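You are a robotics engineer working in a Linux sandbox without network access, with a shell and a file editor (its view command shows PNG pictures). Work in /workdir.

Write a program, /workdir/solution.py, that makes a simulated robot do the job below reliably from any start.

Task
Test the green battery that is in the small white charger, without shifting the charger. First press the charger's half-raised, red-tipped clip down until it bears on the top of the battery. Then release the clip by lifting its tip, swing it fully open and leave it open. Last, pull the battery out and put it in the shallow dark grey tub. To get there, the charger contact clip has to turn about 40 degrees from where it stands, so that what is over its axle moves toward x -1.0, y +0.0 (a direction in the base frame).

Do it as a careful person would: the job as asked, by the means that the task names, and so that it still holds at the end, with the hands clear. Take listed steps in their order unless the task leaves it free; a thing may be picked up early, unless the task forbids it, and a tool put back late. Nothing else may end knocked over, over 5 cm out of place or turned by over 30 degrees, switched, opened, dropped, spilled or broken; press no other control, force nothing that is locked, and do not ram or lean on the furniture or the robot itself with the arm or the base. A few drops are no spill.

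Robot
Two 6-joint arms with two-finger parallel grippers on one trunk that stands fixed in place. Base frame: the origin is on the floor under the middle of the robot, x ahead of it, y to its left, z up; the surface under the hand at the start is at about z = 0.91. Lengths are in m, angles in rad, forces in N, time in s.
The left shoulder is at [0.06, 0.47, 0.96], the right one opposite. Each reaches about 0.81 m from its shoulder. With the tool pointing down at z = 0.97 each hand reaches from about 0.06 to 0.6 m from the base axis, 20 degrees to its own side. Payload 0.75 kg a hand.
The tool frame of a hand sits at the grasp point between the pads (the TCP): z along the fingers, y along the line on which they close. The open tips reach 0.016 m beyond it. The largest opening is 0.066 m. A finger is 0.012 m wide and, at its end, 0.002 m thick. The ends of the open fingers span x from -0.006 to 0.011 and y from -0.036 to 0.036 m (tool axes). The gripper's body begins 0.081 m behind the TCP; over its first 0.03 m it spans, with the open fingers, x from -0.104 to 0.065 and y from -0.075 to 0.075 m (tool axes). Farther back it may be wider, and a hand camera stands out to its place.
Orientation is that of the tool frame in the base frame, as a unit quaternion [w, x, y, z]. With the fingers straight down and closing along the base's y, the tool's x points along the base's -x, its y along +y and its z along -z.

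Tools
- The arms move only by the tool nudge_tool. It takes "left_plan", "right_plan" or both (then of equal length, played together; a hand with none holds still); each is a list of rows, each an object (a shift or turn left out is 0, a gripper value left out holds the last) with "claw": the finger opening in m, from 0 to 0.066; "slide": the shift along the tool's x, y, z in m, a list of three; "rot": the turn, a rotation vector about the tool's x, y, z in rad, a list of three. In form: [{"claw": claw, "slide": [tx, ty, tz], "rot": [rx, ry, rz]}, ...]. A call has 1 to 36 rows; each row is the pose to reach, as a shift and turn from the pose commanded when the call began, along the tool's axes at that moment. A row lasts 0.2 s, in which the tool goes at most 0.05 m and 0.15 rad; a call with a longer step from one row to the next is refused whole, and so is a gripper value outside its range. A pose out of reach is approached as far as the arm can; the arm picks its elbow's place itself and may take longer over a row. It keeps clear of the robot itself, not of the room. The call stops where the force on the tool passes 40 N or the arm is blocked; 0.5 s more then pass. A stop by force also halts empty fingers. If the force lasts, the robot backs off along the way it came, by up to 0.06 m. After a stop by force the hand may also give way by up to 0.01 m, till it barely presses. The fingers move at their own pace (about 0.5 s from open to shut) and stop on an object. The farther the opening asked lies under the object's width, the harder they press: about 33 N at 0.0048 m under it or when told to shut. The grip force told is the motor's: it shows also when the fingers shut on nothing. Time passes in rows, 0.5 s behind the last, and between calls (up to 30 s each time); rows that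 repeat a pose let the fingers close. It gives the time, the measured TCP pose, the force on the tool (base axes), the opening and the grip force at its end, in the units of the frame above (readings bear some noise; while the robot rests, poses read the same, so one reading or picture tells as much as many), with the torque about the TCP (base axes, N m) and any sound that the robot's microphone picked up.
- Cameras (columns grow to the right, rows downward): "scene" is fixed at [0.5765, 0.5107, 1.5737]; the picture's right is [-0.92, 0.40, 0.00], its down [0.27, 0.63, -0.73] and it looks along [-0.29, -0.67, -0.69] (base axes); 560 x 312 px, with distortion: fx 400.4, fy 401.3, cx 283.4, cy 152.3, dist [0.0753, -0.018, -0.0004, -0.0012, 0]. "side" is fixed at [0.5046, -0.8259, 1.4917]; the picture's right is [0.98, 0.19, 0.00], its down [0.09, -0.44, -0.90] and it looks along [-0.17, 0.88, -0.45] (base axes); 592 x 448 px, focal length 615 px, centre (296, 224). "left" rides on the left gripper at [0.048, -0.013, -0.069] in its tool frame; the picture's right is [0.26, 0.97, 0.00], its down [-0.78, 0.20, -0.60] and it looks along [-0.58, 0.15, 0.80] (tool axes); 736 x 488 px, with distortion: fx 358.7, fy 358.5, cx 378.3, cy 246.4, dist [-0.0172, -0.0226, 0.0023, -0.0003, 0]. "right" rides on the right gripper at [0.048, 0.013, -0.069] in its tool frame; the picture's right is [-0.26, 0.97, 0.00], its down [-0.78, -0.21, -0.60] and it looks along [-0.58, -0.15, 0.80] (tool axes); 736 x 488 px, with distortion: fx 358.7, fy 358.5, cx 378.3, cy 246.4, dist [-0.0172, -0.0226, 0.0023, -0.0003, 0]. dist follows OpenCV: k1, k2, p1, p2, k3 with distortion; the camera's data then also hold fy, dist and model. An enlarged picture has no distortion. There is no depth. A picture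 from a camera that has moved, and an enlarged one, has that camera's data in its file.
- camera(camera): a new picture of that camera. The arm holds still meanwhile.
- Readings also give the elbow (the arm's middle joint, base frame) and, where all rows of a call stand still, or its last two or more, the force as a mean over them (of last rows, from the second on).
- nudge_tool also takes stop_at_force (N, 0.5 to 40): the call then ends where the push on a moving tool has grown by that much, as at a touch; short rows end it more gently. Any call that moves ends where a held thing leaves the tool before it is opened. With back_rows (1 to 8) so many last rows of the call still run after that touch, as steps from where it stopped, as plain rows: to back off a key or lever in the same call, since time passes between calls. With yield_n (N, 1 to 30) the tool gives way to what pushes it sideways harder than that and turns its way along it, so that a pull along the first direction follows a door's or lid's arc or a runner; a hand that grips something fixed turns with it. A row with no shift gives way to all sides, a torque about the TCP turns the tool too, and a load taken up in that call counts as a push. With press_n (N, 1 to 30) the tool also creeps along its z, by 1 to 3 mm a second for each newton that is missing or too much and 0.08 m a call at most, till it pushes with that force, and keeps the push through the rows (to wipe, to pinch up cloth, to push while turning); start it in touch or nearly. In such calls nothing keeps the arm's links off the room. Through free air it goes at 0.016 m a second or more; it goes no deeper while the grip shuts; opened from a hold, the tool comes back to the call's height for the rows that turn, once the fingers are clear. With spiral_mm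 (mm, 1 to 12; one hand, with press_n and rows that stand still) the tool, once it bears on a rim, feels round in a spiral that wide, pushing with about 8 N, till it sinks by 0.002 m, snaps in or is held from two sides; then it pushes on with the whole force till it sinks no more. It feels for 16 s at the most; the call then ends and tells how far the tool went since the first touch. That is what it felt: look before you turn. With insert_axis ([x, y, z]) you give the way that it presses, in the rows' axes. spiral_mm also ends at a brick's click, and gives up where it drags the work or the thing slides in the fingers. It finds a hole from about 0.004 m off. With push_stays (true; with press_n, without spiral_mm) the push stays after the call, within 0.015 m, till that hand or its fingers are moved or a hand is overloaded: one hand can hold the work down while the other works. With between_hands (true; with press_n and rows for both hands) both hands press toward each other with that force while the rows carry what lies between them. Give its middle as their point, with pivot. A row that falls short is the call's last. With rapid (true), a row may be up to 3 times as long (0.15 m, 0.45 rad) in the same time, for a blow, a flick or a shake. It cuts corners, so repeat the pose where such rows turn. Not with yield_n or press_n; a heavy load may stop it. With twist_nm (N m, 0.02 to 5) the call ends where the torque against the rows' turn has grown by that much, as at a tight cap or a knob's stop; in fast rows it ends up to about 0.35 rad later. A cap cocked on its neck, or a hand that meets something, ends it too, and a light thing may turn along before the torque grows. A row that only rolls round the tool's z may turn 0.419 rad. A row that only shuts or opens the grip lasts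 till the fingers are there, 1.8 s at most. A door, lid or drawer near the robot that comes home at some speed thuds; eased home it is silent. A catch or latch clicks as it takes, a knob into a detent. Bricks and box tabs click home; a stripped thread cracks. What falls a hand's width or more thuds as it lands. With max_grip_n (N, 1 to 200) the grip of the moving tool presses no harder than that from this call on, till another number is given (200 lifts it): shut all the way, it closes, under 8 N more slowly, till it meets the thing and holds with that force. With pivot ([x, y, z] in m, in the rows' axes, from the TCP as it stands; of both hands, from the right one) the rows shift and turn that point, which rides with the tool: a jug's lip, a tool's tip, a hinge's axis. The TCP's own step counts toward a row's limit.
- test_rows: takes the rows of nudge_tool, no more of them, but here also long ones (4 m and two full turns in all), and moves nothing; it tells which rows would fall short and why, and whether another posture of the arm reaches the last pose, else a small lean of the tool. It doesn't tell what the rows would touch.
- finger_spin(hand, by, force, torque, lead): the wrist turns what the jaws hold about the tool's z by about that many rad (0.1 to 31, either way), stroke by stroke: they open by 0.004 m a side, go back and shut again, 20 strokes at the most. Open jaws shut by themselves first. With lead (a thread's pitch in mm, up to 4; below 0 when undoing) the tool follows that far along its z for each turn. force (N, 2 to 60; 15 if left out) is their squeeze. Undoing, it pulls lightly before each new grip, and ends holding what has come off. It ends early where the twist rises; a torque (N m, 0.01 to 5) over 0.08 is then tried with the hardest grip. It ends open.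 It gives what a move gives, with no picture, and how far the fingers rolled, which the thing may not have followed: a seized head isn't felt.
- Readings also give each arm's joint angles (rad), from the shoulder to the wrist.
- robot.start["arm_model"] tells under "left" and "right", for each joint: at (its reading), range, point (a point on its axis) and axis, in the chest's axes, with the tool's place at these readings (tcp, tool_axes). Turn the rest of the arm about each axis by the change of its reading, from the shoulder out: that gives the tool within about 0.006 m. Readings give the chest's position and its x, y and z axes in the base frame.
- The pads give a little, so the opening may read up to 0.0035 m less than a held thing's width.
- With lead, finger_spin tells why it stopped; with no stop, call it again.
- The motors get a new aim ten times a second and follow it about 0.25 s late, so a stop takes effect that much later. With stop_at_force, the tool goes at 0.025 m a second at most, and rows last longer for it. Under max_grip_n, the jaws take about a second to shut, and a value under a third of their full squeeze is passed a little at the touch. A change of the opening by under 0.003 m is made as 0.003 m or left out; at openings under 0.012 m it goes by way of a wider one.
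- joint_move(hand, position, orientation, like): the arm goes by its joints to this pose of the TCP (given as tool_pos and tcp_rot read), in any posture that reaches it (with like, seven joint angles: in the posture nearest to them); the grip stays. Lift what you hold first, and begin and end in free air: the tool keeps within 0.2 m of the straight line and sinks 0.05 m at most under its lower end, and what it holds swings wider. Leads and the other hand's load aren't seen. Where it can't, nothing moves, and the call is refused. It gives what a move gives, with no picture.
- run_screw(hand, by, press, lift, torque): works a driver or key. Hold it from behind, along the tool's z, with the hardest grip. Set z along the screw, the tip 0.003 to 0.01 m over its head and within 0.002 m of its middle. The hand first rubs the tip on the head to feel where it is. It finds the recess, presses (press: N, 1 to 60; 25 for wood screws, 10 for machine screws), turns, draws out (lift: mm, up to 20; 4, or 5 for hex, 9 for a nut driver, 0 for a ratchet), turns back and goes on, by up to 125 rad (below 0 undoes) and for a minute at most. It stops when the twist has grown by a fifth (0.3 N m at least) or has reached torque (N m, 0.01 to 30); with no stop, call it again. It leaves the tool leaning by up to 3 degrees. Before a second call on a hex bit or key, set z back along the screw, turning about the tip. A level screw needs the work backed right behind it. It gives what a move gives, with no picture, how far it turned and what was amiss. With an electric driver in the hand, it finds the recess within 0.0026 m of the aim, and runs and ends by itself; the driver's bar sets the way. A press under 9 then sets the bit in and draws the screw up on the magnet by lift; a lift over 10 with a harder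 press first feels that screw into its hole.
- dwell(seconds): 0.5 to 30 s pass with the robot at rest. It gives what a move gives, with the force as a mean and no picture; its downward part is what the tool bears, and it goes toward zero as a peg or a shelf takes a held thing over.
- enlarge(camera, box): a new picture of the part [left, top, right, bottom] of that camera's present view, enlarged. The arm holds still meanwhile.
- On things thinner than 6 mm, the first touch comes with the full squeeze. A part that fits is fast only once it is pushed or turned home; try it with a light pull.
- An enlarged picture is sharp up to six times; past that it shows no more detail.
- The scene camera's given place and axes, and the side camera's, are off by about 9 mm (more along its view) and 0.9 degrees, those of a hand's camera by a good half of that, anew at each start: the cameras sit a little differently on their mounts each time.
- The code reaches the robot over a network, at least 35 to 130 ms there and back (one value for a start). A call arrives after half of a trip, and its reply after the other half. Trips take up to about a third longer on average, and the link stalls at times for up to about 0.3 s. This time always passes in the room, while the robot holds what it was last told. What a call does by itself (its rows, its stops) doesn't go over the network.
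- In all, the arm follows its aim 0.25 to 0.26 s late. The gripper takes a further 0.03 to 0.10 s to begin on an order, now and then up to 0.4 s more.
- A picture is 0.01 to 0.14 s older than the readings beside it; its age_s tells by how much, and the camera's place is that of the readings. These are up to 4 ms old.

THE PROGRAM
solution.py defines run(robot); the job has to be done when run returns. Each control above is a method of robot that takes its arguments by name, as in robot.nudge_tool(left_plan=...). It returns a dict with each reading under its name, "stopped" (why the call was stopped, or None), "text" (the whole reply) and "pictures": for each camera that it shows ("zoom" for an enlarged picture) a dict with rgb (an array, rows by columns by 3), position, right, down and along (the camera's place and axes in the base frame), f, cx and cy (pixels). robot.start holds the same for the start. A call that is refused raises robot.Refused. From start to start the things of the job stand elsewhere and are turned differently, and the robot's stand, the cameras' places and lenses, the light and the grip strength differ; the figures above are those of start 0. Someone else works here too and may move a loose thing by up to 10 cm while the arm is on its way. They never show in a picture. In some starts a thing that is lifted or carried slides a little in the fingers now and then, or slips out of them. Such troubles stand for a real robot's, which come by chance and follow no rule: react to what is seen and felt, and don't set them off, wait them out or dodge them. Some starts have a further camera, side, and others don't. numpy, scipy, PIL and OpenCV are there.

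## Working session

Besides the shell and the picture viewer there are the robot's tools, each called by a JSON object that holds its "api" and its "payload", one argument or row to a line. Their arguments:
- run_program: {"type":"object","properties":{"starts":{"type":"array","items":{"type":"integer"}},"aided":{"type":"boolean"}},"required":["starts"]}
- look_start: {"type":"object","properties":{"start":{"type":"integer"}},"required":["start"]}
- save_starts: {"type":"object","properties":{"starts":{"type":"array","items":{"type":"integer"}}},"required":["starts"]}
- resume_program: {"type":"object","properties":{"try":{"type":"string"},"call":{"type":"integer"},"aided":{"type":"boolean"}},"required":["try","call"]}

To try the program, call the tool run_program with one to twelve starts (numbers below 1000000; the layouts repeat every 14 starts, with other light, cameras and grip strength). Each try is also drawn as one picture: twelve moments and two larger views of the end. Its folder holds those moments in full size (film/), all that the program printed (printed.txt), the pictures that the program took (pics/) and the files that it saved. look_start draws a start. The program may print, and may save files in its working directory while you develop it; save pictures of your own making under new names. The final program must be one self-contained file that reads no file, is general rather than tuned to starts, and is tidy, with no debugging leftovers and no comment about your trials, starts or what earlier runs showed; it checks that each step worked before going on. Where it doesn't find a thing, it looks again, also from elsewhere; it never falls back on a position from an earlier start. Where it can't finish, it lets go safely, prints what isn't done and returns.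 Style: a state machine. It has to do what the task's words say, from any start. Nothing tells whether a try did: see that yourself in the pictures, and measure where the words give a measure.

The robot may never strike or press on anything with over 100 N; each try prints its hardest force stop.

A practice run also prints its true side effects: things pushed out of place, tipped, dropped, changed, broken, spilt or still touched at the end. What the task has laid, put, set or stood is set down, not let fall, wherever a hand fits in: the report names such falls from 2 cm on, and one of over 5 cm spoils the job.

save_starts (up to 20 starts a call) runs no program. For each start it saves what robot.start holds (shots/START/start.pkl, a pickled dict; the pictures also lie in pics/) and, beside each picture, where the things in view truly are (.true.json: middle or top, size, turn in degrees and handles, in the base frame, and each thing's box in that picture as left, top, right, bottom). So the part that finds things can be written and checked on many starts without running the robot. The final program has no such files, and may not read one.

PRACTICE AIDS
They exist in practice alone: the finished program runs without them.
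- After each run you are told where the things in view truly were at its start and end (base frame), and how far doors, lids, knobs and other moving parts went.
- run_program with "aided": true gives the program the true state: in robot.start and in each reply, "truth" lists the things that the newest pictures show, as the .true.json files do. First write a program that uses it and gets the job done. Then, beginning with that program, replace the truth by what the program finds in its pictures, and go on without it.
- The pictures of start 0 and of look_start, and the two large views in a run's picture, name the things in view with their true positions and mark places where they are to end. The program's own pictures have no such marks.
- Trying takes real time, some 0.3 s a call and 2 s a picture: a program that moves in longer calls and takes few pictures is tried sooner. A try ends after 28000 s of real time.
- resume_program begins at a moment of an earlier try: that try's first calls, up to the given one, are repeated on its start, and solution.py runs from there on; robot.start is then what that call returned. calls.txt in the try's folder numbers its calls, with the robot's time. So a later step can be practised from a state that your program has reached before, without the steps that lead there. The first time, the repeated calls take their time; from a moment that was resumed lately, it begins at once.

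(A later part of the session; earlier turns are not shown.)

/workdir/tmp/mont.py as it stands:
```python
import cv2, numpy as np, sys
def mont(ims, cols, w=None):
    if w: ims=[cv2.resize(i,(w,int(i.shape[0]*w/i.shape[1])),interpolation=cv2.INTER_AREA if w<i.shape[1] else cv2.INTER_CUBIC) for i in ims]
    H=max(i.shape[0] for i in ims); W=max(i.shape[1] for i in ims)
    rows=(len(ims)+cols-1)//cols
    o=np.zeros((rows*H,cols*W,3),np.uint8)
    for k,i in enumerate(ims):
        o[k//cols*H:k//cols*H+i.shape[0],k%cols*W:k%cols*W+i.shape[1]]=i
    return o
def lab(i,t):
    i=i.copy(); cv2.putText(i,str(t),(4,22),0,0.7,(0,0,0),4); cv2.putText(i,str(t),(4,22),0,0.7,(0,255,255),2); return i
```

View /workdir/tmp/a.png

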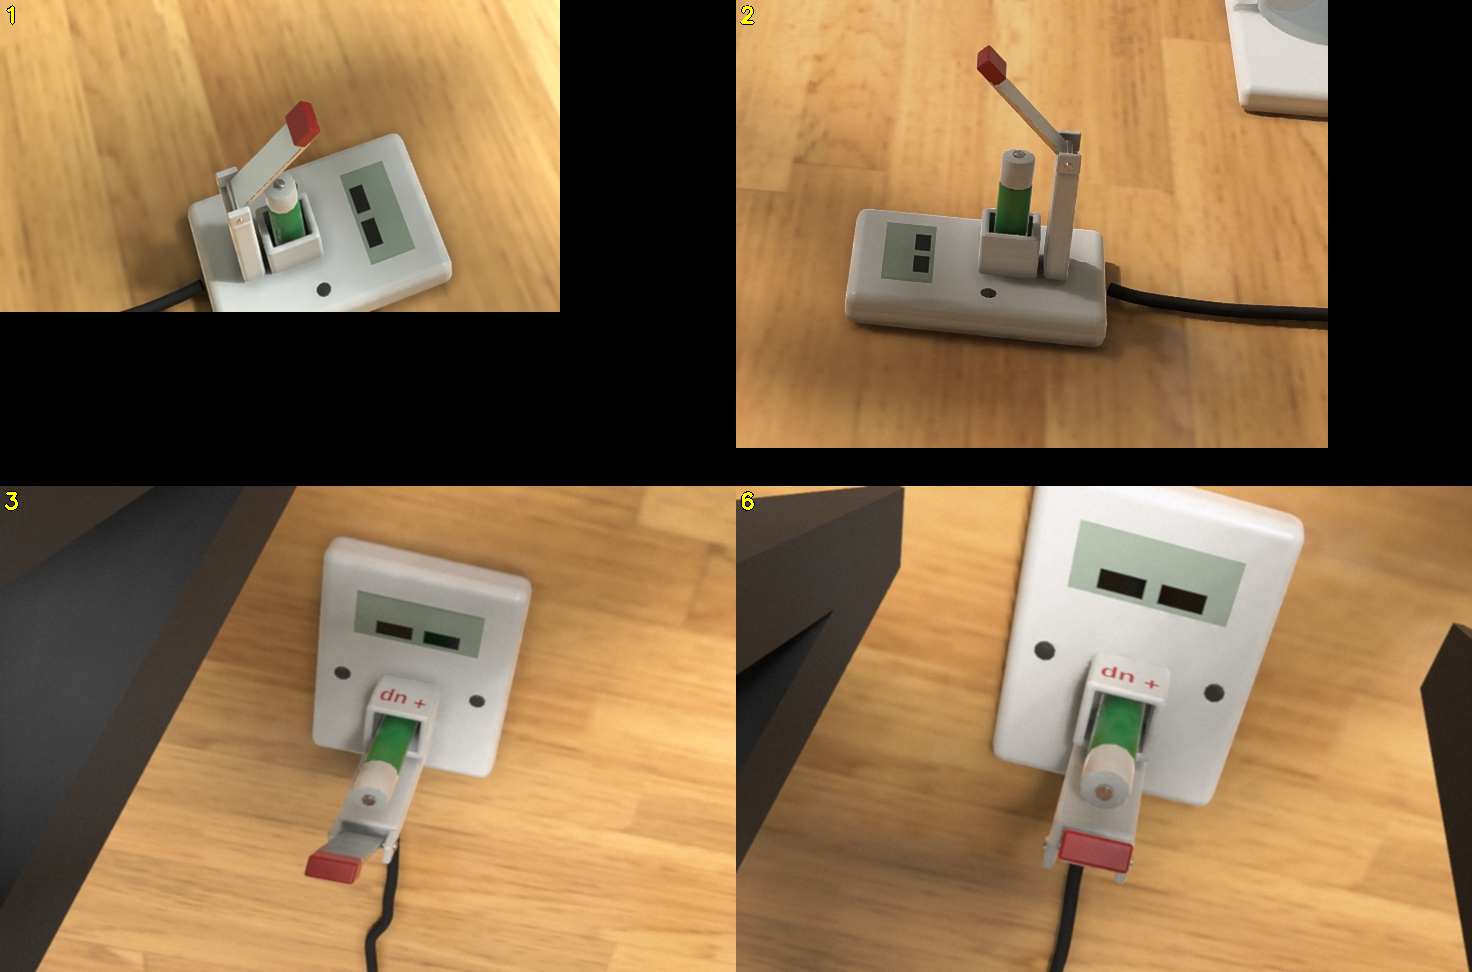

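View /workdir/tmp/b.png

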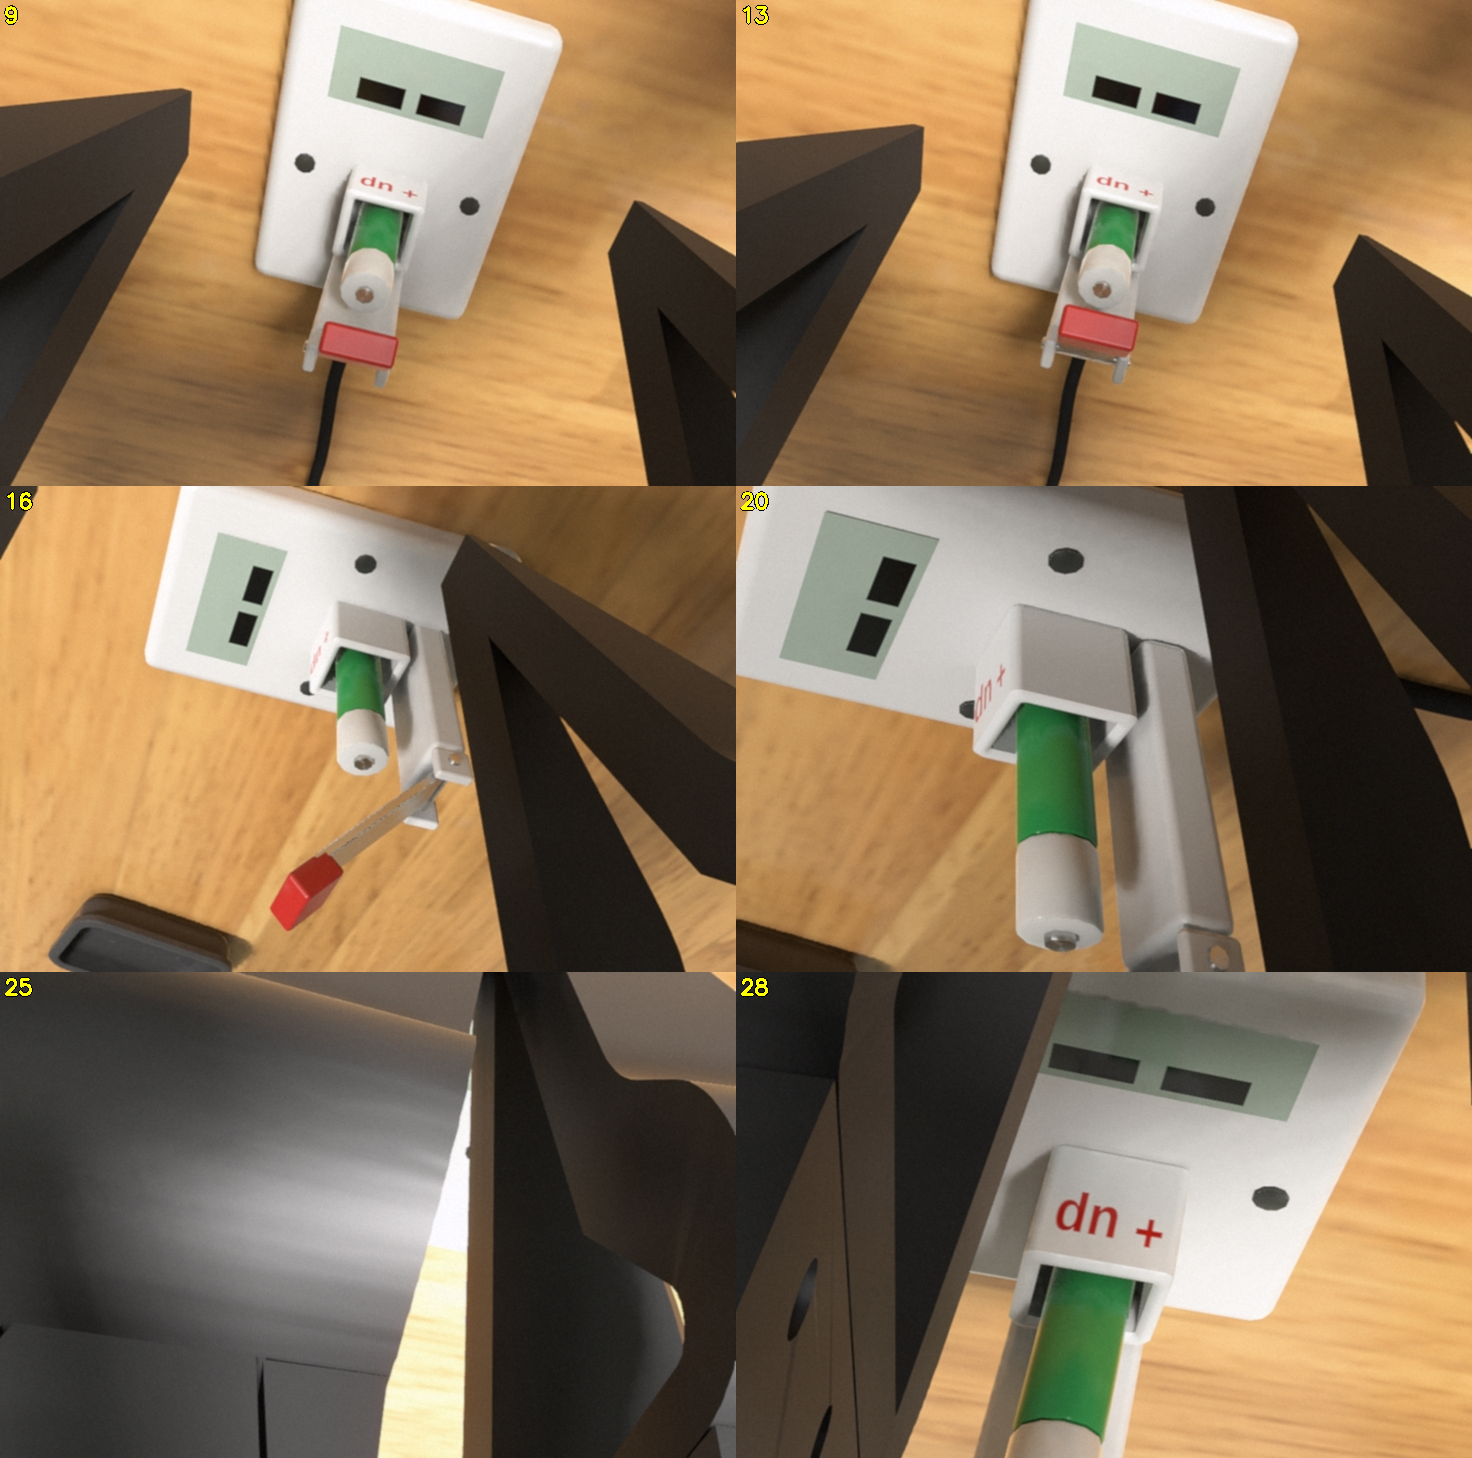

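View /workdir/tmp/c.png

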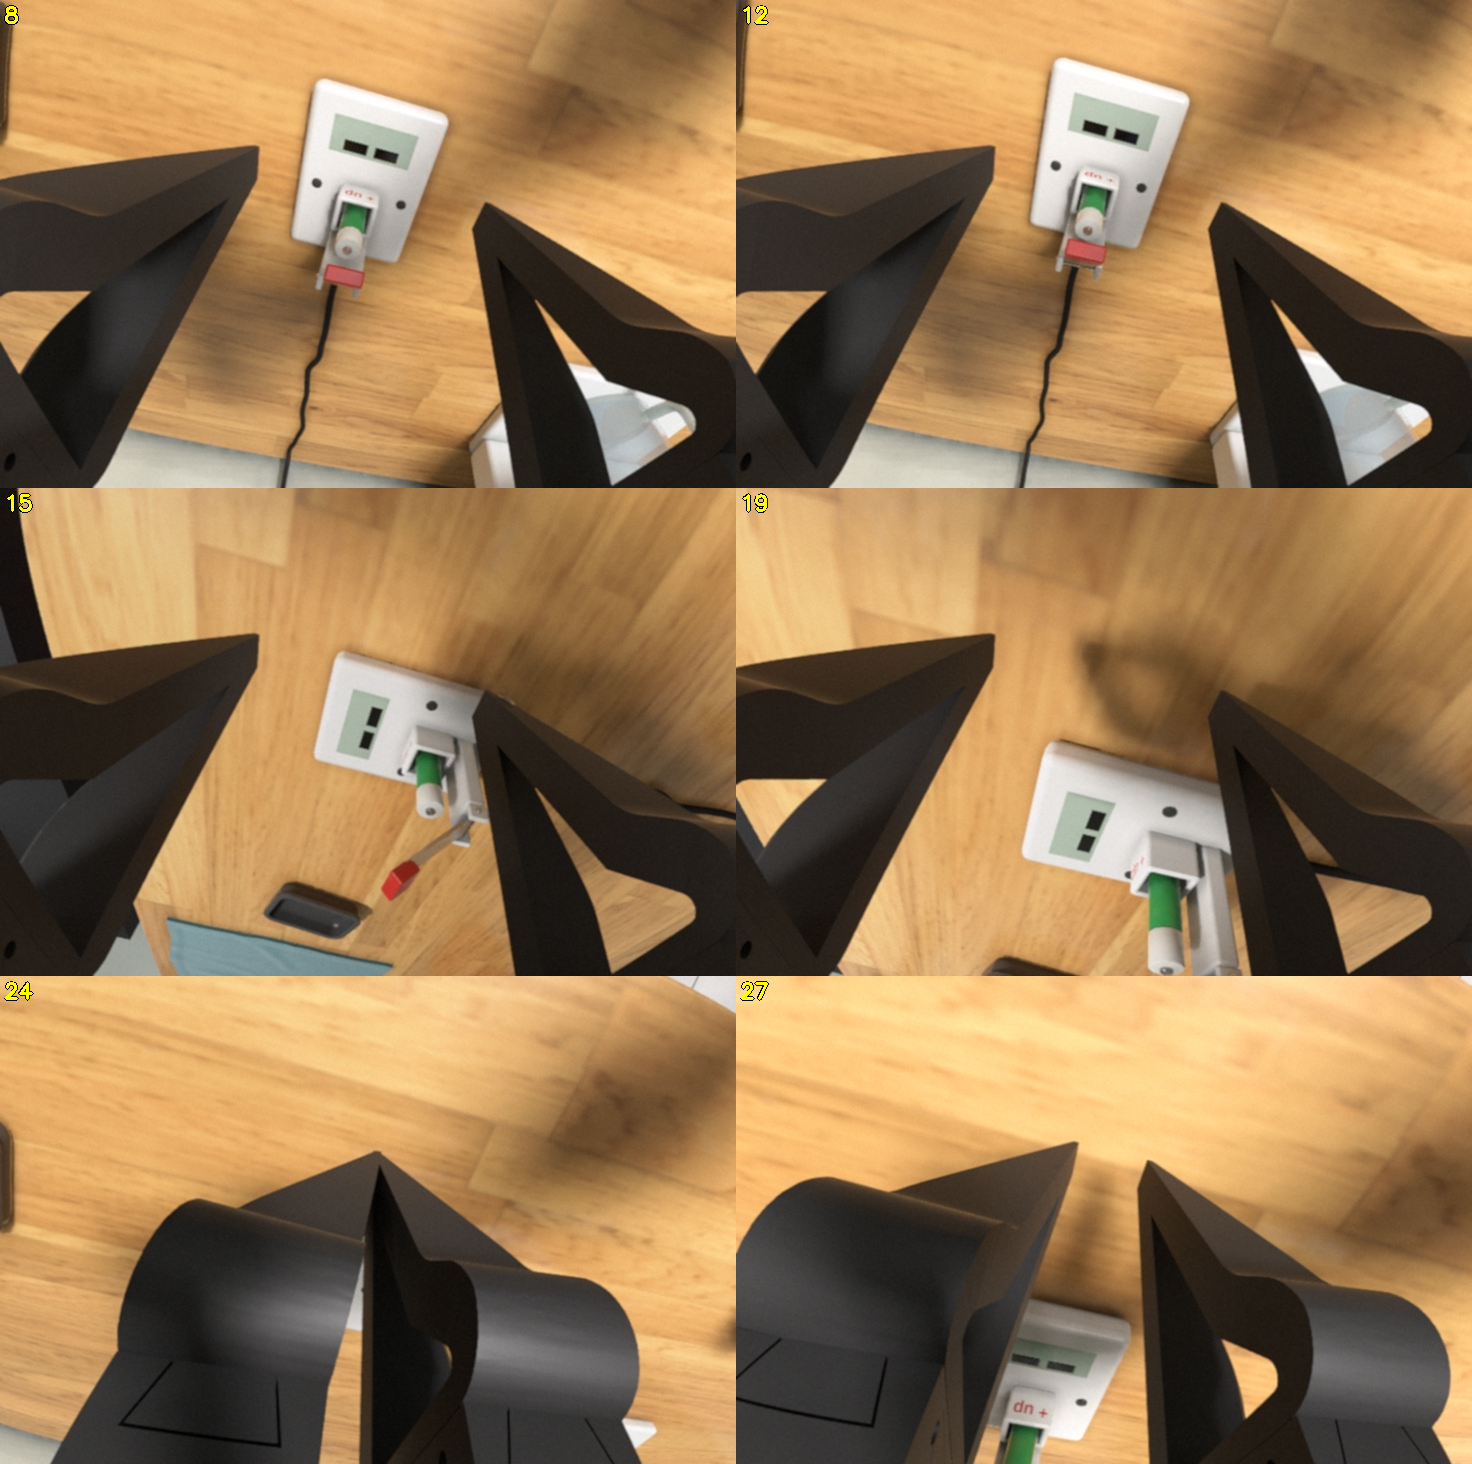

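```bash
cd /workdir; cat > tmp/feat.py <<'E'
import cv2, numpy as np, json, sys
sys.path.insert(0,'tmp')
from mont import *
P='runs/003_start0/pics/'
def crop(i,box,s=3):
    im=cv2.imread(P+f'{i:03d}_zoom.png')[box[1]:box[3],box[0]:box[2]]
    im=cv2.resize(im,None,fx=s,fy=s,interpolation=cv2.INTER_CUBIC)
    for x in range((box[0]//20+1)*20,box[2],20):
        X=int((x-box[0]+.5)*s); cv2.line(im,(X,0),(X,8),(255,0,0),1); cv2.putText(im,str(x),(X-12,20),0,0.35,(255,0,0),1)
    for y in range((box[1]//20+1)*20,box[3],20):
        Y=int((y-box[1]+.5)*s); cv2.line(im,(0,Y),(8,Y),(255,0,0),1); cv2.putText(im,str(y),(10,Y+4),0,0.35,(255,0,0),1)
    return im
cv2.imwrite('tmp/a.png',mont([crop(2,(100,30,400,360)),crop(16,(200,120,490,450))],2))
E
python3 tmp/feat.py
```

```text
(no output)
```

View /workdir/tmp/a.png

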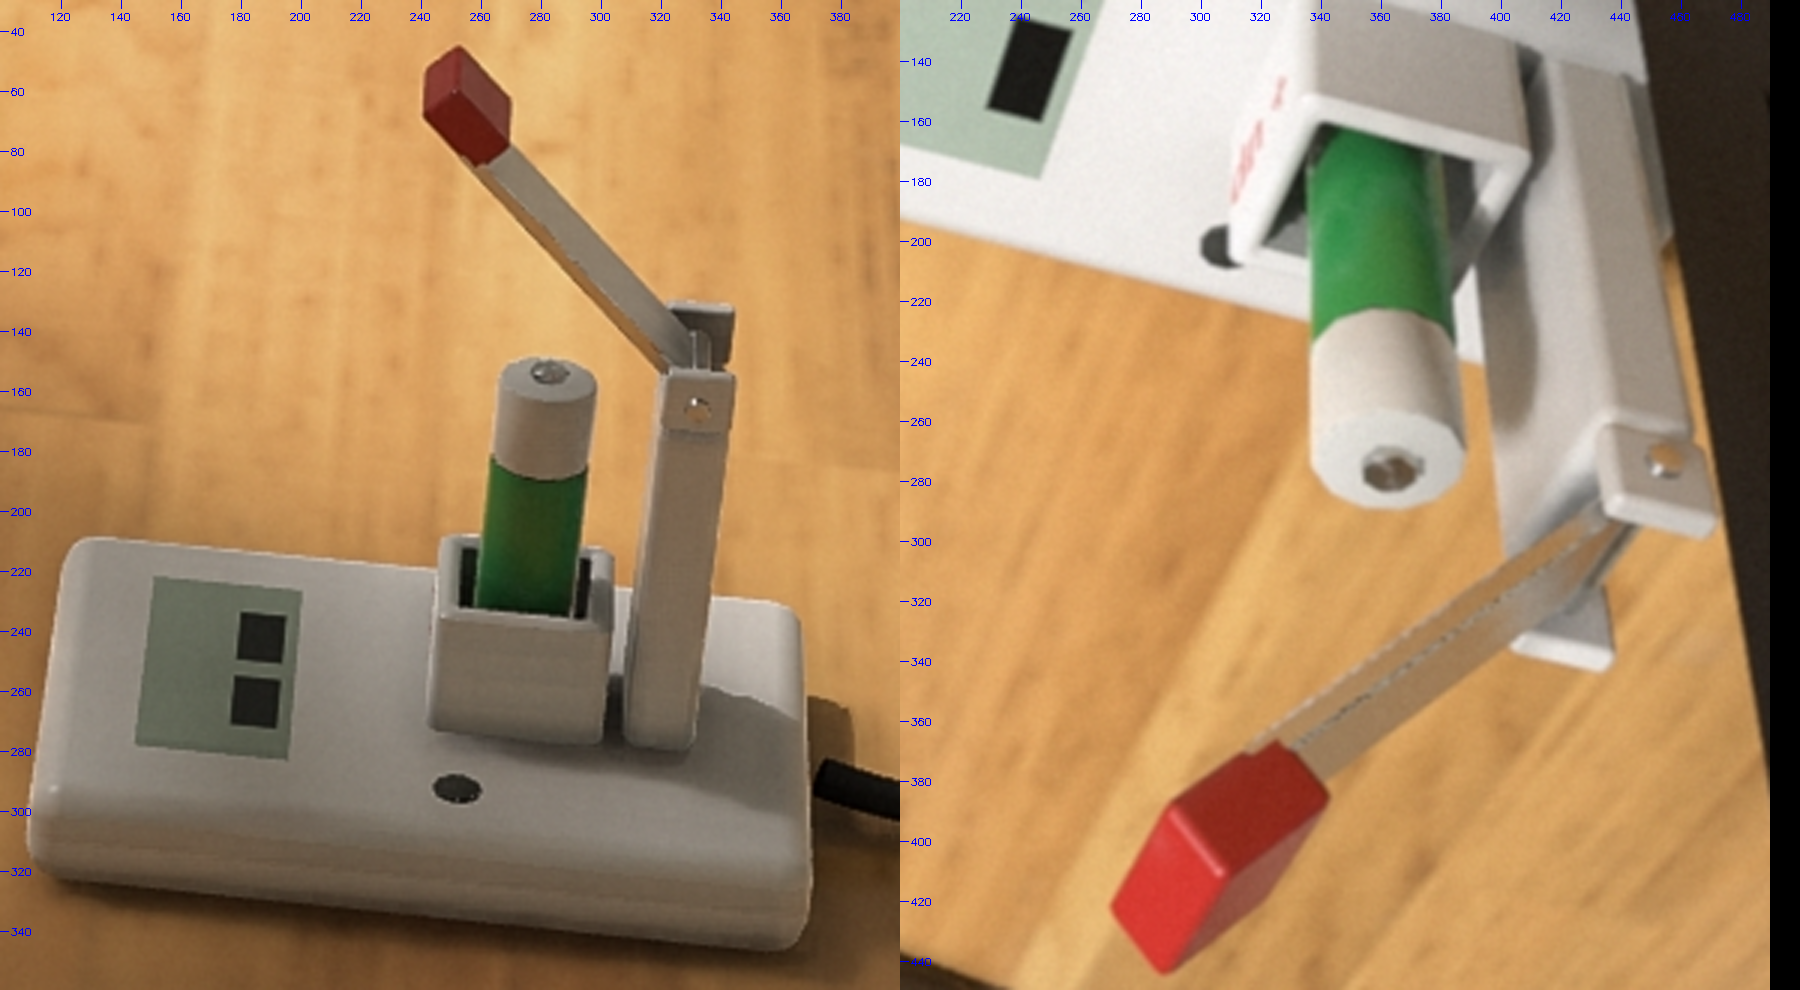

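```bash
cd /workdir; cat > tmp/ba.py <<'E'
import cv2, numpy as np, json, sys
from scipy.optimize import least_squares
from scipy.spatial.transform import Rotation as R
from scipy.ndimage import map_coordinates, gaussian_filter
sys.path.insert(0,'tmp')
from mont import *
np.set_printoptions(precision=4,suppress=True,linewidth=160)
P='runs/003_start0/pics/'
# lcd corners: near-right(y-), near-left(y+), far-left, far-right ; screws right,left ; nub
obs={6:[(345,34),(510,77),(491,140),(332,100),(309,164),(478,206),(368,306)],
9:[(341,26),(505,71),(484,137),(328,95),(305,162),(469,206),(365,294)],
13:[(342,22),(504,68),(483,136),(328,94),(305,164),(469,207),(365,289)],
16:[(187,164),(218,47),(288,65),(248,179),(309,202),(366,78),(363,277)],
20:[(44,171),(90,25),(203,53),(140,193),(235,223),(330,74),(324,457)],
3:[(358,104),(485,132),(477,172),(354,145),(342,187),(477,215),(369,314)],
2:[(145,277),(151,221),(200,226),(196,282),(252,292),None,(283,153)],
1:[(340,173),(371,264),(415,251),(382,161),None,(323,289),(280,184)]}
o=obs[1]; obs[1]=[(382,161),(415,251),(371,264),(340,173),None,(323,289),(280,184)]
cams={i:json.load(open(P+f'{i:03d}_zoom.json')) for i in obs}
ids=list(obs)
def pts(m):
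    x0,x1,w,sx,sy,h=m
    return np.array([[x0,-w,0],[x0,w,0],[x1,w,0],[x1,-w,0],[sx,-sy,0],[sx,sy,0],[0,0,h]])
O=np.array([.538,.16,.93])
def cam(i,d):
    c=cams[i]; A=np.array([c['right'],c['down'],c['along']]).T
    return np.array(c['position'])+d[:3]-O, R.from_rotvec(d[3:]).as_matrix()@A
def pr(i,d,X):
    c=cams[i]; t,A=cam(i,d); Y=(X-t)@A
    return Y[:,:2]/Y[:,2:]*c['f']+[c['cx'],c['cy']]
def res(p):
    X=pts(p[:6]); r=[]
    for k,i in enumerate(ids):
        d=p[6+6*k:12+6*k]; u=pr(i,d,X)
        for a,b in zip(u,obs[i]):
            if b: r+=list(a-b)
        r+=list(d[:3]/0.01*.3)+list(d[3:]/(0.05 if i>2 else .015)*.3)
    r.append((p[5]-0.0503)/0.0001)
    return np.array(r)
s=least_squares(res,np.r_[-.055,-.033,.025,-.008,.028,.05,np.zeros(6*len(ids))])
print(s.x[:6], np.abs(s.fun).max())
for k,i in enumerate(ids):
    d=s.x[6+6*k:12+6*k]; print(i,d[:3]*1000,np.degrees(d[3:]))
import pickle; pickle.dump((ids,s.x),open('tmp/ba.pkl','wb'))
E
python3 tmp/ba.py
```

```text
[-0.0501 -0.0298  0.0234 -0.0072  0.0264  0.0503] 1.9198567030294877
6 [8.3825 8.5751 0.8552] [-3.2048  1.8263 -0.1655]
9 [7.6639 7.9505 3.1999] [-3.13    2.0003 -0.0251]
13 [6.8979 9.724  3.1064] [-3.4558  1.7373 -0.3348]
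16 [ 8.4368  1.1063 -0.4825] [-3.7384  2.1455  0.5409]
20 [ 6.5705 -1.0933  3.4519] [-3.5016  1.8656  1.8294]
3 [17.1011 -0.1258  0.0255] [-2.4947  2.6348  0.4177]
2 [ -8.3225  63.9952 -32.5405] [-0.4861 -0.7435 -0.796 ]
1 [ -7.4204 -33.3699 -30.7027] [1.0568 0.5339 2.2451]
```

```bash
cd /workdir; mkdir -p dev; cat > dev/core.py <<'E'
import numpy as np, cv2, pickle
from scipy.spatial.transform import Rotation
np.set_printoptions(precision=4,suppress=True,linewidth=170)
def rot(v): return Rotation.from_rotvec(v).as_matrix()
def rotvec(M): return Rotation.from_matrix(M).as_rotvec()
def quat(M):
    x,y,z,w=Rotation.from_matrix(M).as_quat(); return [float(w),float(x),float(y),float(z)]
def unit(v): v=np.asarray(v,float); return v/np.linalg.norm(v)
def Rz(a): return rot([0,0,a])
def Ry(a): return rot([0,a,0])
DOWN=np.diag([-1.,1,-1])
def aim(heading,pitch,roll=0.):
    return Rz(heading)@Ry(pitch-np.pi/2)@DOWN@Rz(roll)
def pose(r,h):
    q=r[h+'_tcp_rot']; return np.array(r[h+'_tool_pos']), Rotation.from_quat([q[1],q[2],q[3],q[0]]).as_matrix()
class Kin:
    def __init__(s,start,h):
        m=start['arm_model'][h]; C=np.array(start['chest axes']).T; c=np.array(start['chest position'])
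        s.at=np.array(m['at']); s.rng=np.array(m['range']); s.pt=np.array(m['point'])@C.T+c; s.ax=np.array(m['axis'])@C.T
        s.tcp=C@np.array(m['tcp'])+c; s.M=Rotation.from_matrix(C@np.array(m['tool_axes']).T).as_matrix()
    def fk(s,q,jac=False):
        Rm=np.eye(3); t=np.zeros(3); P=[];A=[]
        for i in range(7):
            P.append(Rm@s.pt[i]+t); A.append(Rm@s.ax[i])
            if i==2: continue
            G=rot(unit(s.ax[i])*(q[i]-s.at[i])); t=t+Rm@(s.pt[i]-G@s.pt[i]); Rm=Rm@G
        p=Rm@s.tcp+t; M=Rm@s.M
        if not jac: return p,M
        return p,M,np.array([np.r_[np.cross(a,p-x),a] for a,x in zip(A,P)]).T
    def ik(s,p,M,q):
        q=np.array(q,float)
        for _ in range(60):
            p0,M0,J=s.fk(q,True); e=np.r_[p-p0,rotvec(M@M0.T)]
            if np.linalg.norm(e)<1e-6: break
            d=J.T@np.linalg.solve(J@J.T+1e-5*np.eye(6),e); q+=d*min(1,0.3/np.abs(d).max())
        return q
class Mover:
    def __init__(s,robot,h):
        s.robot=robot; s.h=h; s.r=robot.start; s.kin=Kin(robot.start,h); s.cmd=pose(robot.start,h); s.log=[]
    def rec(s,kind,r,**kw):
        s.r=r; s.log.append(dict(kind=kind,cmd=s.cmd,r={k:v for k,v in r.items() if k!='pictures'},pics=r.get('pictures'),**kw))
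    def jm(s,p,M):
        r=s.robot.joint_move(hand=s.h,position=[float(x) for x in p],orientation=quat(M)); s.cmd=(np.array(p),M); s.rec('jm',r); s.show(); return r
    def show(s):
        r=s.r; p,M=pose(r,s.h); q=np.array(r[s.h+'_joint angles']); qc=s.kin.ik(*s.cmd,q)
        print(f"t={r['time']:.1f} cmd",s.cmd[0],'err',((p-s.cmd[0])*1000).round(1),'dq',((q-qc)*1000).round(0),'F',r[s.h+'_contact_force'],'w',r[s.h+'_gripper_width'],r[s.h+'_finger_force'],r['stopped'],[k for k in r if 'reach' in k or 'sound' in k or 'hear' in k])
    def path(s,way,step=0.025,turn=0.1,claw=None,hold=0,**kw):
        p0,M0=s.cmd; rows=[]; a=s.cmd
        for p1,M1 in way:
            p1=np.array(p1); rv=rotvec(a[1].T@M1); n=int(max(1,np.ceil(np.linalg.norm(p1-a[0])/step),np.ceil(np.linalg.norm(rv)/turn)))
            for i in range(1,n+1):
                p=a[0]+(p1-a[0])*i/n; M=a[1]@rot(rv*i/n)
                rows.append({'slide':[float(x) for x in M0.T@(p-p0)],'rot':[float(x) for x in rotvec(M0.T@M)]})
            a=(p1,M1)
        rows+=[dict(rows[-1]) for _ in range(hold)]
        if claw is not None:
            for x in rows: x['claw']=claw
        r=s.robot.nudge_tool(**{s.h+'_plan':rows},**kw); s.cmd=a; s.rec('nudge',r); s.show(); return r
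    def go(s,p,M=None,**kw): return s.path([(p,s.cmd[1] if M is None else M)],**kw)
    def snap(s,cam=None,**kw):
        r=s.robot.camera(camera=cam or s.h); s.rec('cam',r,**kw); return r['pictures'][cam or s.h]
    def zoom(s,cam,X,half,pic=None):
        c=pic or s.robot.start['pictures'][cam]; d=np.array(X)-c['position']; z=d@c['along']; H,W=c['rgb'].shape[:2]
        u=np.array([c['cx']+c['f']*(d@c['right'])/z, c['cy']+c['f']*(d@c['down'])/z]); w=c['f']/z*half
        box=[int(max(0,u[0]-w)),int(max(0,u[1]-w)),int(min(W,u[0]+w)),int(min(H,u[1]+w))]
        try: r=s.robot.enlarge(camera=cam,box=box)
        except s.robot.Refused as e: print(e); return None
        s.rec('zoom',r,cam=cam); return r['pictures']['zoom']
    def save(s,name='log.pkl'): pickle.dump(s.log,open(name,'wb'))
E
cat > dev/exp2.py <<'E'
def run(robot):
    s=robot.start; T={t['name']:t for t in s['truth']}
    b=np.array(T['rechargeable battery']['centre'])
    m=Mover(robot,'left')
    m.zoom('scene',b,0.07); m.zoom('side',b,0.07)
    print(robot.test_rows(left_plan=[{'slide':[0,0,0.01]},{'slide':[-0.5,0,0.01]}])['text'])
    d=np.radians
    M=aim(0,d(50))
    m.go(s['left_tool_pos'],hold=1)
    m.jm(b+[-0.08,0,0.11],M); print(m.r['text']); m.snap()
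    base=b+[-0.06,0,0.08]
    m.go(base); m.snap()
    for ax in range(3):
        for k in (4,8,12,8,4,0,-4,0):
            v=np.zeros(3); v[ax]=k*1e-3
            m.go(base+v); m.snap()
    robot.dwell(seconds=3); m.snap(); m.show()
    m.go(base,aim(d(-30),d(50))); m.snap()
    m.go(base,aim(d(-30),d(30))); m.snap()
    m.go(base,aim(d(0),d(30))); m.snap()
    m.go(base,aim(d(0),d(70))); m.snap()
    # gripper silhouettes
    c=s['pictures']['side']; p=np.array([0.46,0.12,1.12]); v=unit(p-c['position'])
    z=unit(np.array([0.8,0,-0.6])-v*(v@[0.8,0,-0.6]))
    for claw in (0.066,0.014):
      for y in (v,np.cross(z,v)):
        M=np.array([np.cross(y,z),y,z]).T
        m.go(p,M,claw=claw,hold=2); m.zoom('side',p-z*0.07,0.14); m.zoom('side',p-z*0.03,0.06); m.snap()
    m.save()
E
cat dev/core.py dev/exp2.py > solution.py
```

```text
(no output)
```

{"api": "run_program", "payload": {
  "starts": [0],
  "aided": true
}}

```text
start 0: the program crashed; ended at 32 s after 58 calls; force stops 0; side effects: none; picture: runs/004_start0/film.png
truly, at the start (base frame, m): charger contact clip middle [0.533, 0.16, 1.008], turned to 45.0 degrees (shut -4.0, open 100.0); rechargeable battery middle [0.538, 0.16, 0.955], turned 90.0 degrees; battery tub top [0.506, -0.104, 0.914], turned -14.0 degrees; teal hand towel middle [0.479, -0.369, 0.913], its own corners [[0.634, -0.517, 0.913], [0.636, -0.235, 0.914], [0.333, -0.227, 0.913], [0.33, -0.509, 0.915]], 100% lying open; battery charger middle [0.525, 0.16, 0.949], turned -90.0 degrees; white hand towel middle [0.479, -0.699, 0.913], its own corners [[0.634, -0.847, 0.913], [0.636, -0.565, 0.913], [0.333, -0.557, 0.913], [0.33, -0.839, 0.915]], 100% lying open; empty can middle [0.42, 0.55, 0.967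], turned 56.0 degrees
truly, at the end (base frame, m): charger contact clip middle [0.533, 0.16, 1.008], turned to 45.0 degrees (shut -4.0, open 100.0); rechargeable battery middle [0.538, 0.16, 0.955], turned 90.0 degrees; battery tub top [0.506, -0.104, 0.914], turned -14.0 degrees; battery charger middle [0.525, 0.16, 0.949], turned -90.0 degrees; battery tub middle [0.506, -0.104, 0.92], turned -14.0 degrees; teal hand towel middle [0.479, -0.369, 0.913], its own corners [[0.634, -0.517, 0.913], [0.636, -0.235, 0.914], [0.333, -0.227, 0.913], [0.33, -0.509, 0.915]], 100% lying open; battery charger cord middle [0.803, 0.16, 0.939]; dehumidifier tank middle [0.689, 0.46, 0.98], turned 0.0 degrees; white hand towel middle [0.479, -0.699, 0.913], its own corners [[0.634, -0.847, 0.913], [0.636, -0.565, 0.913], [0.333, -0.557, 0.913], [0.33, -0.839, 0.915]], 100% lying open; empty can middle [0.42, 0.55, 0.967], turned 56.0 degrees; dehumidifier middle [0.735, 0.46, 1.1], turned -90.0 degrees; dehumidifier power button middle [0.71, 0.41, 1.292], slid to -0.0 (shut 0.0, open 0.003)
truly, parts that move: charger contact clip turns from -4 (shut) to 100 (open) degrees: 45 at the start, 45 to 45 on the way, 45 at the end; dehumidifier power button slides from 0 (shut) to 3 (open) mm: -0 at the start, -0 to -0 on the way, -0 at the end
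cmd [0.478 0.172 1.035] err [  0.9  -2.2 -20.2] dq [ 1. 40.  0. -2.  6.  3. -2.] F [14.1, -15.4, 1.3] w 0.066 0.0 None []
t=16.0 cmd [0.478 0.168 1.035] err [  0.4   1.4 -20.1] dq [-6. 30.  0. 11.  7. -3. -6.] F [2.8, -0.6, -4.6] w 0.066 0.0 None []
t=17.0 cmd [0.478 0.164 1.035] err [ -0.5   2.  -17.5] dq [-5. 21.  0. 18.  8. -7. -5.] F [-5.3, 6.6, -7.2] w 0.066 0.0 None []
t=17.9 cmd [0.478 0.16  1.035] err [ -1.4   2.4 -12.6] dq [-5. 11.  0. 18.  7. -6. -4.] F [-8.1, 11.6, -5.3] w 0.066 0.1 None []
t=18.9 cmd [0.478 0.156 1.035] err [-1.3  2.7 -7.1] dq [-4.  3.  0. 13.  5. -2. -5.] F [-10.9, 14.5, -4.8] w 0.066 0.1 None []
t=20.1 cmd [0.478 0.16  1.035] err [-1. -1. -7.] dq [ 2. 13.  0. -1.  5.  5. -2.] F [2.6, -4.5, 4.0] w 0.066 0.1 None []
t=21.0 cmd [0.478 0.16  1.039] err [ -1.1  -0.7 -11.3] dq [ 2. 15.  0.  9.  2. -2.  1.] F [-5.9, 6.6, -5.2] w 0.066 0.1 None []
t=22.0 cmd [0.478 0.16  1.043] err [ -2.1   0.4 -14.5] dq [ 0. 17.  0. 15.  2. -1. -1.] F [-7.5, 7.8, -6.7] w 0.066 0.0 None []
t=22.9 cmd [0.478 0.16  1.047] err [ -1.2  -0.2 -14.6] dq [ 0. 19.  0. 12.  2.  0.  0.] F [-7.0, 8.0, -7.5] w 0.066 0.1 None []
t=23.9 cmd [0.478 0.16  1.043] err [ -1.3  -1.  -10.2] dq [ 0. 17.  0.  1.  7.  7. -8.] F [0.3, -2.2, 1.3] w 0.066 0.0 None []
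t=24.8 cmd [0.478 0.16  1.039] err [-0.3 -1.3 -7. ] dq [ 0. 15.  0. -6.  7.  9. -6.] F [4.7, -7.1, 6.4] w 0.066 0.0 None []
t=25.8 cmd [0.478 0.16  1.035] err [-0.9 -0.8 -7. ] dq [ 0. 13.  0. -3.  7.  6. -4.] F [4.7, -6.0, 5.7] w 0.066 0.1 None []
t=26.7 cmd [0.478 0.16  1.031] err [-1.3 -0.5 -6. ] dq [ 0. 11.  0. -0.  7.  7. -5.] F [3.8, -6.4, 6.2] w 0.066 0.0 None []
t=27.7 cmd [0.478 0.16  1.035] err [ -1.3  -0.4 -10.2] dq [ 0. 13.  0. 10.  2. -4.  3.] F [-0.7, 0.3, -0.4] w 0.066 0.0 None []
Traceback (most recent call last):
  File "solution.py", line 86, in run
    robot.dwell(seconds=3); m.snap(); m.show()
                                      ~~~~~~^^
  File "solution.py", line 45, in show
    r=s.r; p,M=pose(r,s.h); q=np.array(r[s.h+'_joint angles']); qc=s.kin.ik(*s.cmd,q)
               ~~~~^^^^^^^
  File "solution.py", line 15, in pose
    q=r[h+'_tcp_rot']; return np.array(r[h+'_tool_pos']), Rotation.from_quat([q[1],q[2],q[3],q[0]]).as_matrix()
      ~^^^^^^^^^^^^^^
KeyError: 'left_tcp_rot'
```

```bash
cd /workdir; d=$(ls -d runs/* | tail -1); ls $d; grep -v "^right\|^chest" $d/printed.txt | cut -c1-220
```

```text
calls.txt
film
film.png
pics
printed.txt
solution.py
left hand would fall short: row 2 (row 2: joint 5 at its end (1 is at the shoulder); short by 0.311 m and 0.0 rad; no clear posture reaches the last pose from here)
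t=1.4 cmd [0.2777 0.2199 1.1406] err [ 0.  -0.1 -0.1] dq [ 1.  1.  0. -1. -1.  2. -1.] F [2.1, -2.2, 4.3] w 0.066 0.0 None []
t=3.2 cmd [0.458 0.16  1.065] err [-1.1  0.1 -1.6] dq [-2.  1.  0. -1. 10.  4. -6.] F [1.2, -2.4, 7.9] w 0.066 0.0 None []
time: 3.2
left_tool_pos: [0.4569, 0.1601, 1.0634]
left_tcp_rot: [0.337, 0.0, 0.941, -0.001]
left_contact_force: [1.2, -2.4, 7.9]
left_moment: [0.17, 0.28, 0.19]
left_gripper_width: 0.066
left_finger_force: 0.0
left_joint angles: [0.853, 0.18, 0.0, 1.48, -0.578, 1.065, 1.03]
left_elbow: [0.1339, 0.3851, 1.2451]
t=4.3 cmd [0.478 0.16  1.035] err [-2.9 -1.1 -1.8] dq [ 4. -1.  0.  3.  9.  3. -2.] F [1.7, -2.8, 7.2] w 0.066 0.1 None []
t=5.3 cmd [0.482 0.16  1.035] err [-3.2  1.5 -5.8] dq [ 2. -2.  0. 16.  4. -1.  4.] F [-6.8, 6.3, 1.2] w 0.066 0.0 None []
t=6.3 cmd [0.486 0.16  1.035] err [-3.6  1.6 -8.3] dq [ 2.  2.  0. 19.  3. -1.  1.] F [-13.1, 12.2, -4.2] w 0.066 0.0 None []
t=7.2 cmd [0.49  0.16  1.035] err [-3.8  1.9 -8.5] dq [ 2.  0.  0. 20.  4. -1.  2.] F [-13.3, 11.8, -4.3] w 0.066 0.0 None []
t=8.2 cmd [0.486 0.16  1.035] err [ 0.3  1.8 -8.4] dq [-5. 10.  0.  7.  8. -1. -6.] F [4.3, -3.4, 5.2] w 0.066 0.0 None []
t=9.2 cmd [0.482 0.16  1.035] err [  1.4   1.1 -12.5] dq [-7. 19.  0.  4.  9. -1. -6.] F [8.6, -8.7, 3.5] w 0.066 0.1 None []
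t=10.2 cmd [0.478 0.16  1.035] err [  1.1   0.1 -17.2] dq [-5. 28.  0.  4.  9. -2. -4.] F [12.6, -11.8, 2.7] w 0.066 0.1 None []
t=11.1 cmd [0.474 0.16  1.035] err [  1.7  -0.9 -20.3] dq [-5. 37.  0.  2.  9. -2. -6.] F [14.2, -13.6, 2.8] w 0.066 0.0 None []
t=12.1 cmd [0.478 0.16  1.035] err [ -1.6  -0.1 -20.2] dq [ 0. 28.  0. 15.  5. -2. -1.] F [-1.6, -0.2, -4.6] w 0.066 0.0 None []
t=13.0 cmd [0.478 0.164 1.035] err [  0.6  -1.9 -19.8] dq [-0. 37.  0.  1.  6.  2. -0.] F [7.6, -9.5, 0.0] w 0.066 0.0 None []
t=14.0 cmd [0.478 0.168 1.035] err [  1.2  -2.3 -21.7] dq [-1. 42.  0. -3.  5.  2. -1.] F [13.2, -15.6, 1.3] w 0.066 0.0 None []
t=15.0 cmd [0.478 0.172 1.035] err [  0.9  -2.2 -20.2] dq [ 1. 40.  0. -2.  6.  3. -2.] F [14.1, -15.4, 1.3] w 0.066 0.0 None []
t=16.0 cmd [0.478 0.168 1.035] err [  0.4   1.4 -20.1] dq [-6. 30.  0. 11.  7. -3. -6.] F [2.8, -0.6, -4.6] w 0.066 0.0 None []
t=17.0 cmd [0.478 0.164 1.035] err [ -0.5   2.  -17.5] dq [-5. 21.  0. 18.  8. -7. -5.] F [-5.3, 6.6, -7.2] w 0.066 0.0 None []
t=17.9 cmd [0.478 0.16  1.035] err [ -1.4   2.4 -12.6] dq [-5. 11.  0. 18.  7. -6. -4.] F [-8.1, 11.6, -5.3] w 0.066 0.1 None []
t=18.9 cmd [0.478 0.156 1.035] err [-1.3  2.7 -7.1] dq [-4.  3.  0. 13.  5. -2. -5.] F [-10.9, 14.5, -4.8] w 0.066 0.1 None []
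t=20.1 cmd [0.478 0.16  1.035] err [-1. -1. -7.] dq [ 2. 13.  0. -1.  5.  5. -2.] F [2.6, -4.5, 4.0] w 0.066 0.1 None []
t=21.0 cmd [0.478 0.16  1.039] err [ -1.1  -0.7 -11.3] dq [ 2. 15.  0.  9.  2. -2.  1.] F [-5.9, 6.6, -5.2] w 0.066 0.1 None []
t=22.0 cmd [0.478 0.16  1.043] err [ -2.1   0.4 -14.5] dq [ 0. 17.  0. 15.  2. -1. -1.] F [-7.5, 7.8, -6.7] w 0.066 0.0 None []
t=22.9 cmd [0.478 0.16  1.047] err [ -1.2  -0.2 -14.6] dq [ 0. 19.  0. 12.  2.  0.  0.] F [-7.0, 8.0, -7.5] w 0.066 0.1 None []
t=23.9 cmd [0.478 0.16  1.043] err [ -1.3  -1.  -10.2] dq [ 0. 17.  0.  1.  7.  7. -8.] F [0.3, -2.2, 1.3] w 0.066 0.0 None []
t=24.8 cmd [0.478 0.16  1.039] err [-0.3 -1.3 -7. ] dq [ 0. 15.  0. -6.  7.  9. -6.] F [4.7, -7.1, 6.4] w 0.066 0.0 None []
t=25.8 cmd [0.478 0.16  1.035] err [-0.9 -0.8 -7. ] dq [ 0. 13.  0. -3.  7.  6. -4.] F [4.7, -6.0, 5.7] w 0.066 0.1 None []
t=26.7 cmd [0.478 0.16  1.031] err [-1.3 -0.5 -6. ] dq [ 0. 11.  0. -0.  7.  7. -5.] F [3.8, -6.4, 6.2] w 0.066 0.0 None []
t=27.7 cmd [0.478 0.16  1.035] err [ -1.3  -0.4 -10.2] dq [ 0. 13.  0. 10.  2. -4.  3.] F [-0.7, 0.3, -0.4] w 0.066 0.0 None []
Traceback (most recent call last):
  File "solution.py", line 86, in run
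    robot.dwell(seconds=3); m.snap(); m.show()
                                      ~~~~~~^^
  File "solution.py", line 45, in show
    r=s.r; p,M=pose(r,s.h); q=np.array(r[s.h+'_joint angles']); qc=s.kin.ik(*s.cmd,q)
               ~~~~^^^^^^^
  File "solution.py", line 15, in pose
    q=r[h+'_tcp_rot']; return np.array(r[h+'_tool_pos']), Rotation.from_quat([q[1],q[2],q[3],q[0]]).as_matrix()
      ~^^^^^^^^^^^^^^
KeyError: 'left_tcp_rot'
```

```bash
cd /workdir; sed -i 's/s.r=r; s.log.append/s.r=r if "time" in r and s.h+"_tcp_rot" in r else s.r; s.log.append/' dev/core.py
cat > dev/exp3.py <<'E'
def run(robot):
    s=robot.start; T={t['name']:t for t in s['truth']}
    b=np.array(T['rechargeable battery']['centre'])
    m=Mover(robot,'left')
    for c in ('scene','side'):
        if c in s['pictures']: m.zoom(c,b+[-.013,0,-0.01],0.055)
    d=np.radians
    if abs(s['left_tool_pos'][0]-0.2777)>0.0004:
        m.save(); return
    base=b+[-0.06,0,0.09]
    m.jm(b+[-0.08,0,0.11],aim(0,d(50))); m.snap()
    m.go(base,aim(d(-30),d(50))); m.snap()
    m.go(base,aim(d(-30),d(30))); m.snap()
    m.go(base,aim(d(0),d(30))); m.snap()
    m.go(base,aim(d(0),d(70))); m.snap()
    c=s['pictures']['side']; p=np.array([0.46,0.12,1.12]); v=unit(p-c['position'])
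    z=unit(np.array([0.8,0,-0.6])-v*(v@[0.8,0,-0.6]))
    for claw in (0.066,0.0):
      for y in (v,np.cross(z,v)):
        M=np.array([np.cross(y,z),y,z]).T
        m.go(p,M,claw=claw,hold=2); m.zoom('side',p-z*0.08,0.15); m.zoom('side',p-z*0.03,0.06); m.snap()
    m.save()
E
cat dev/core.py dev/exp3.py > solution.py
```

```text
(no output)
```

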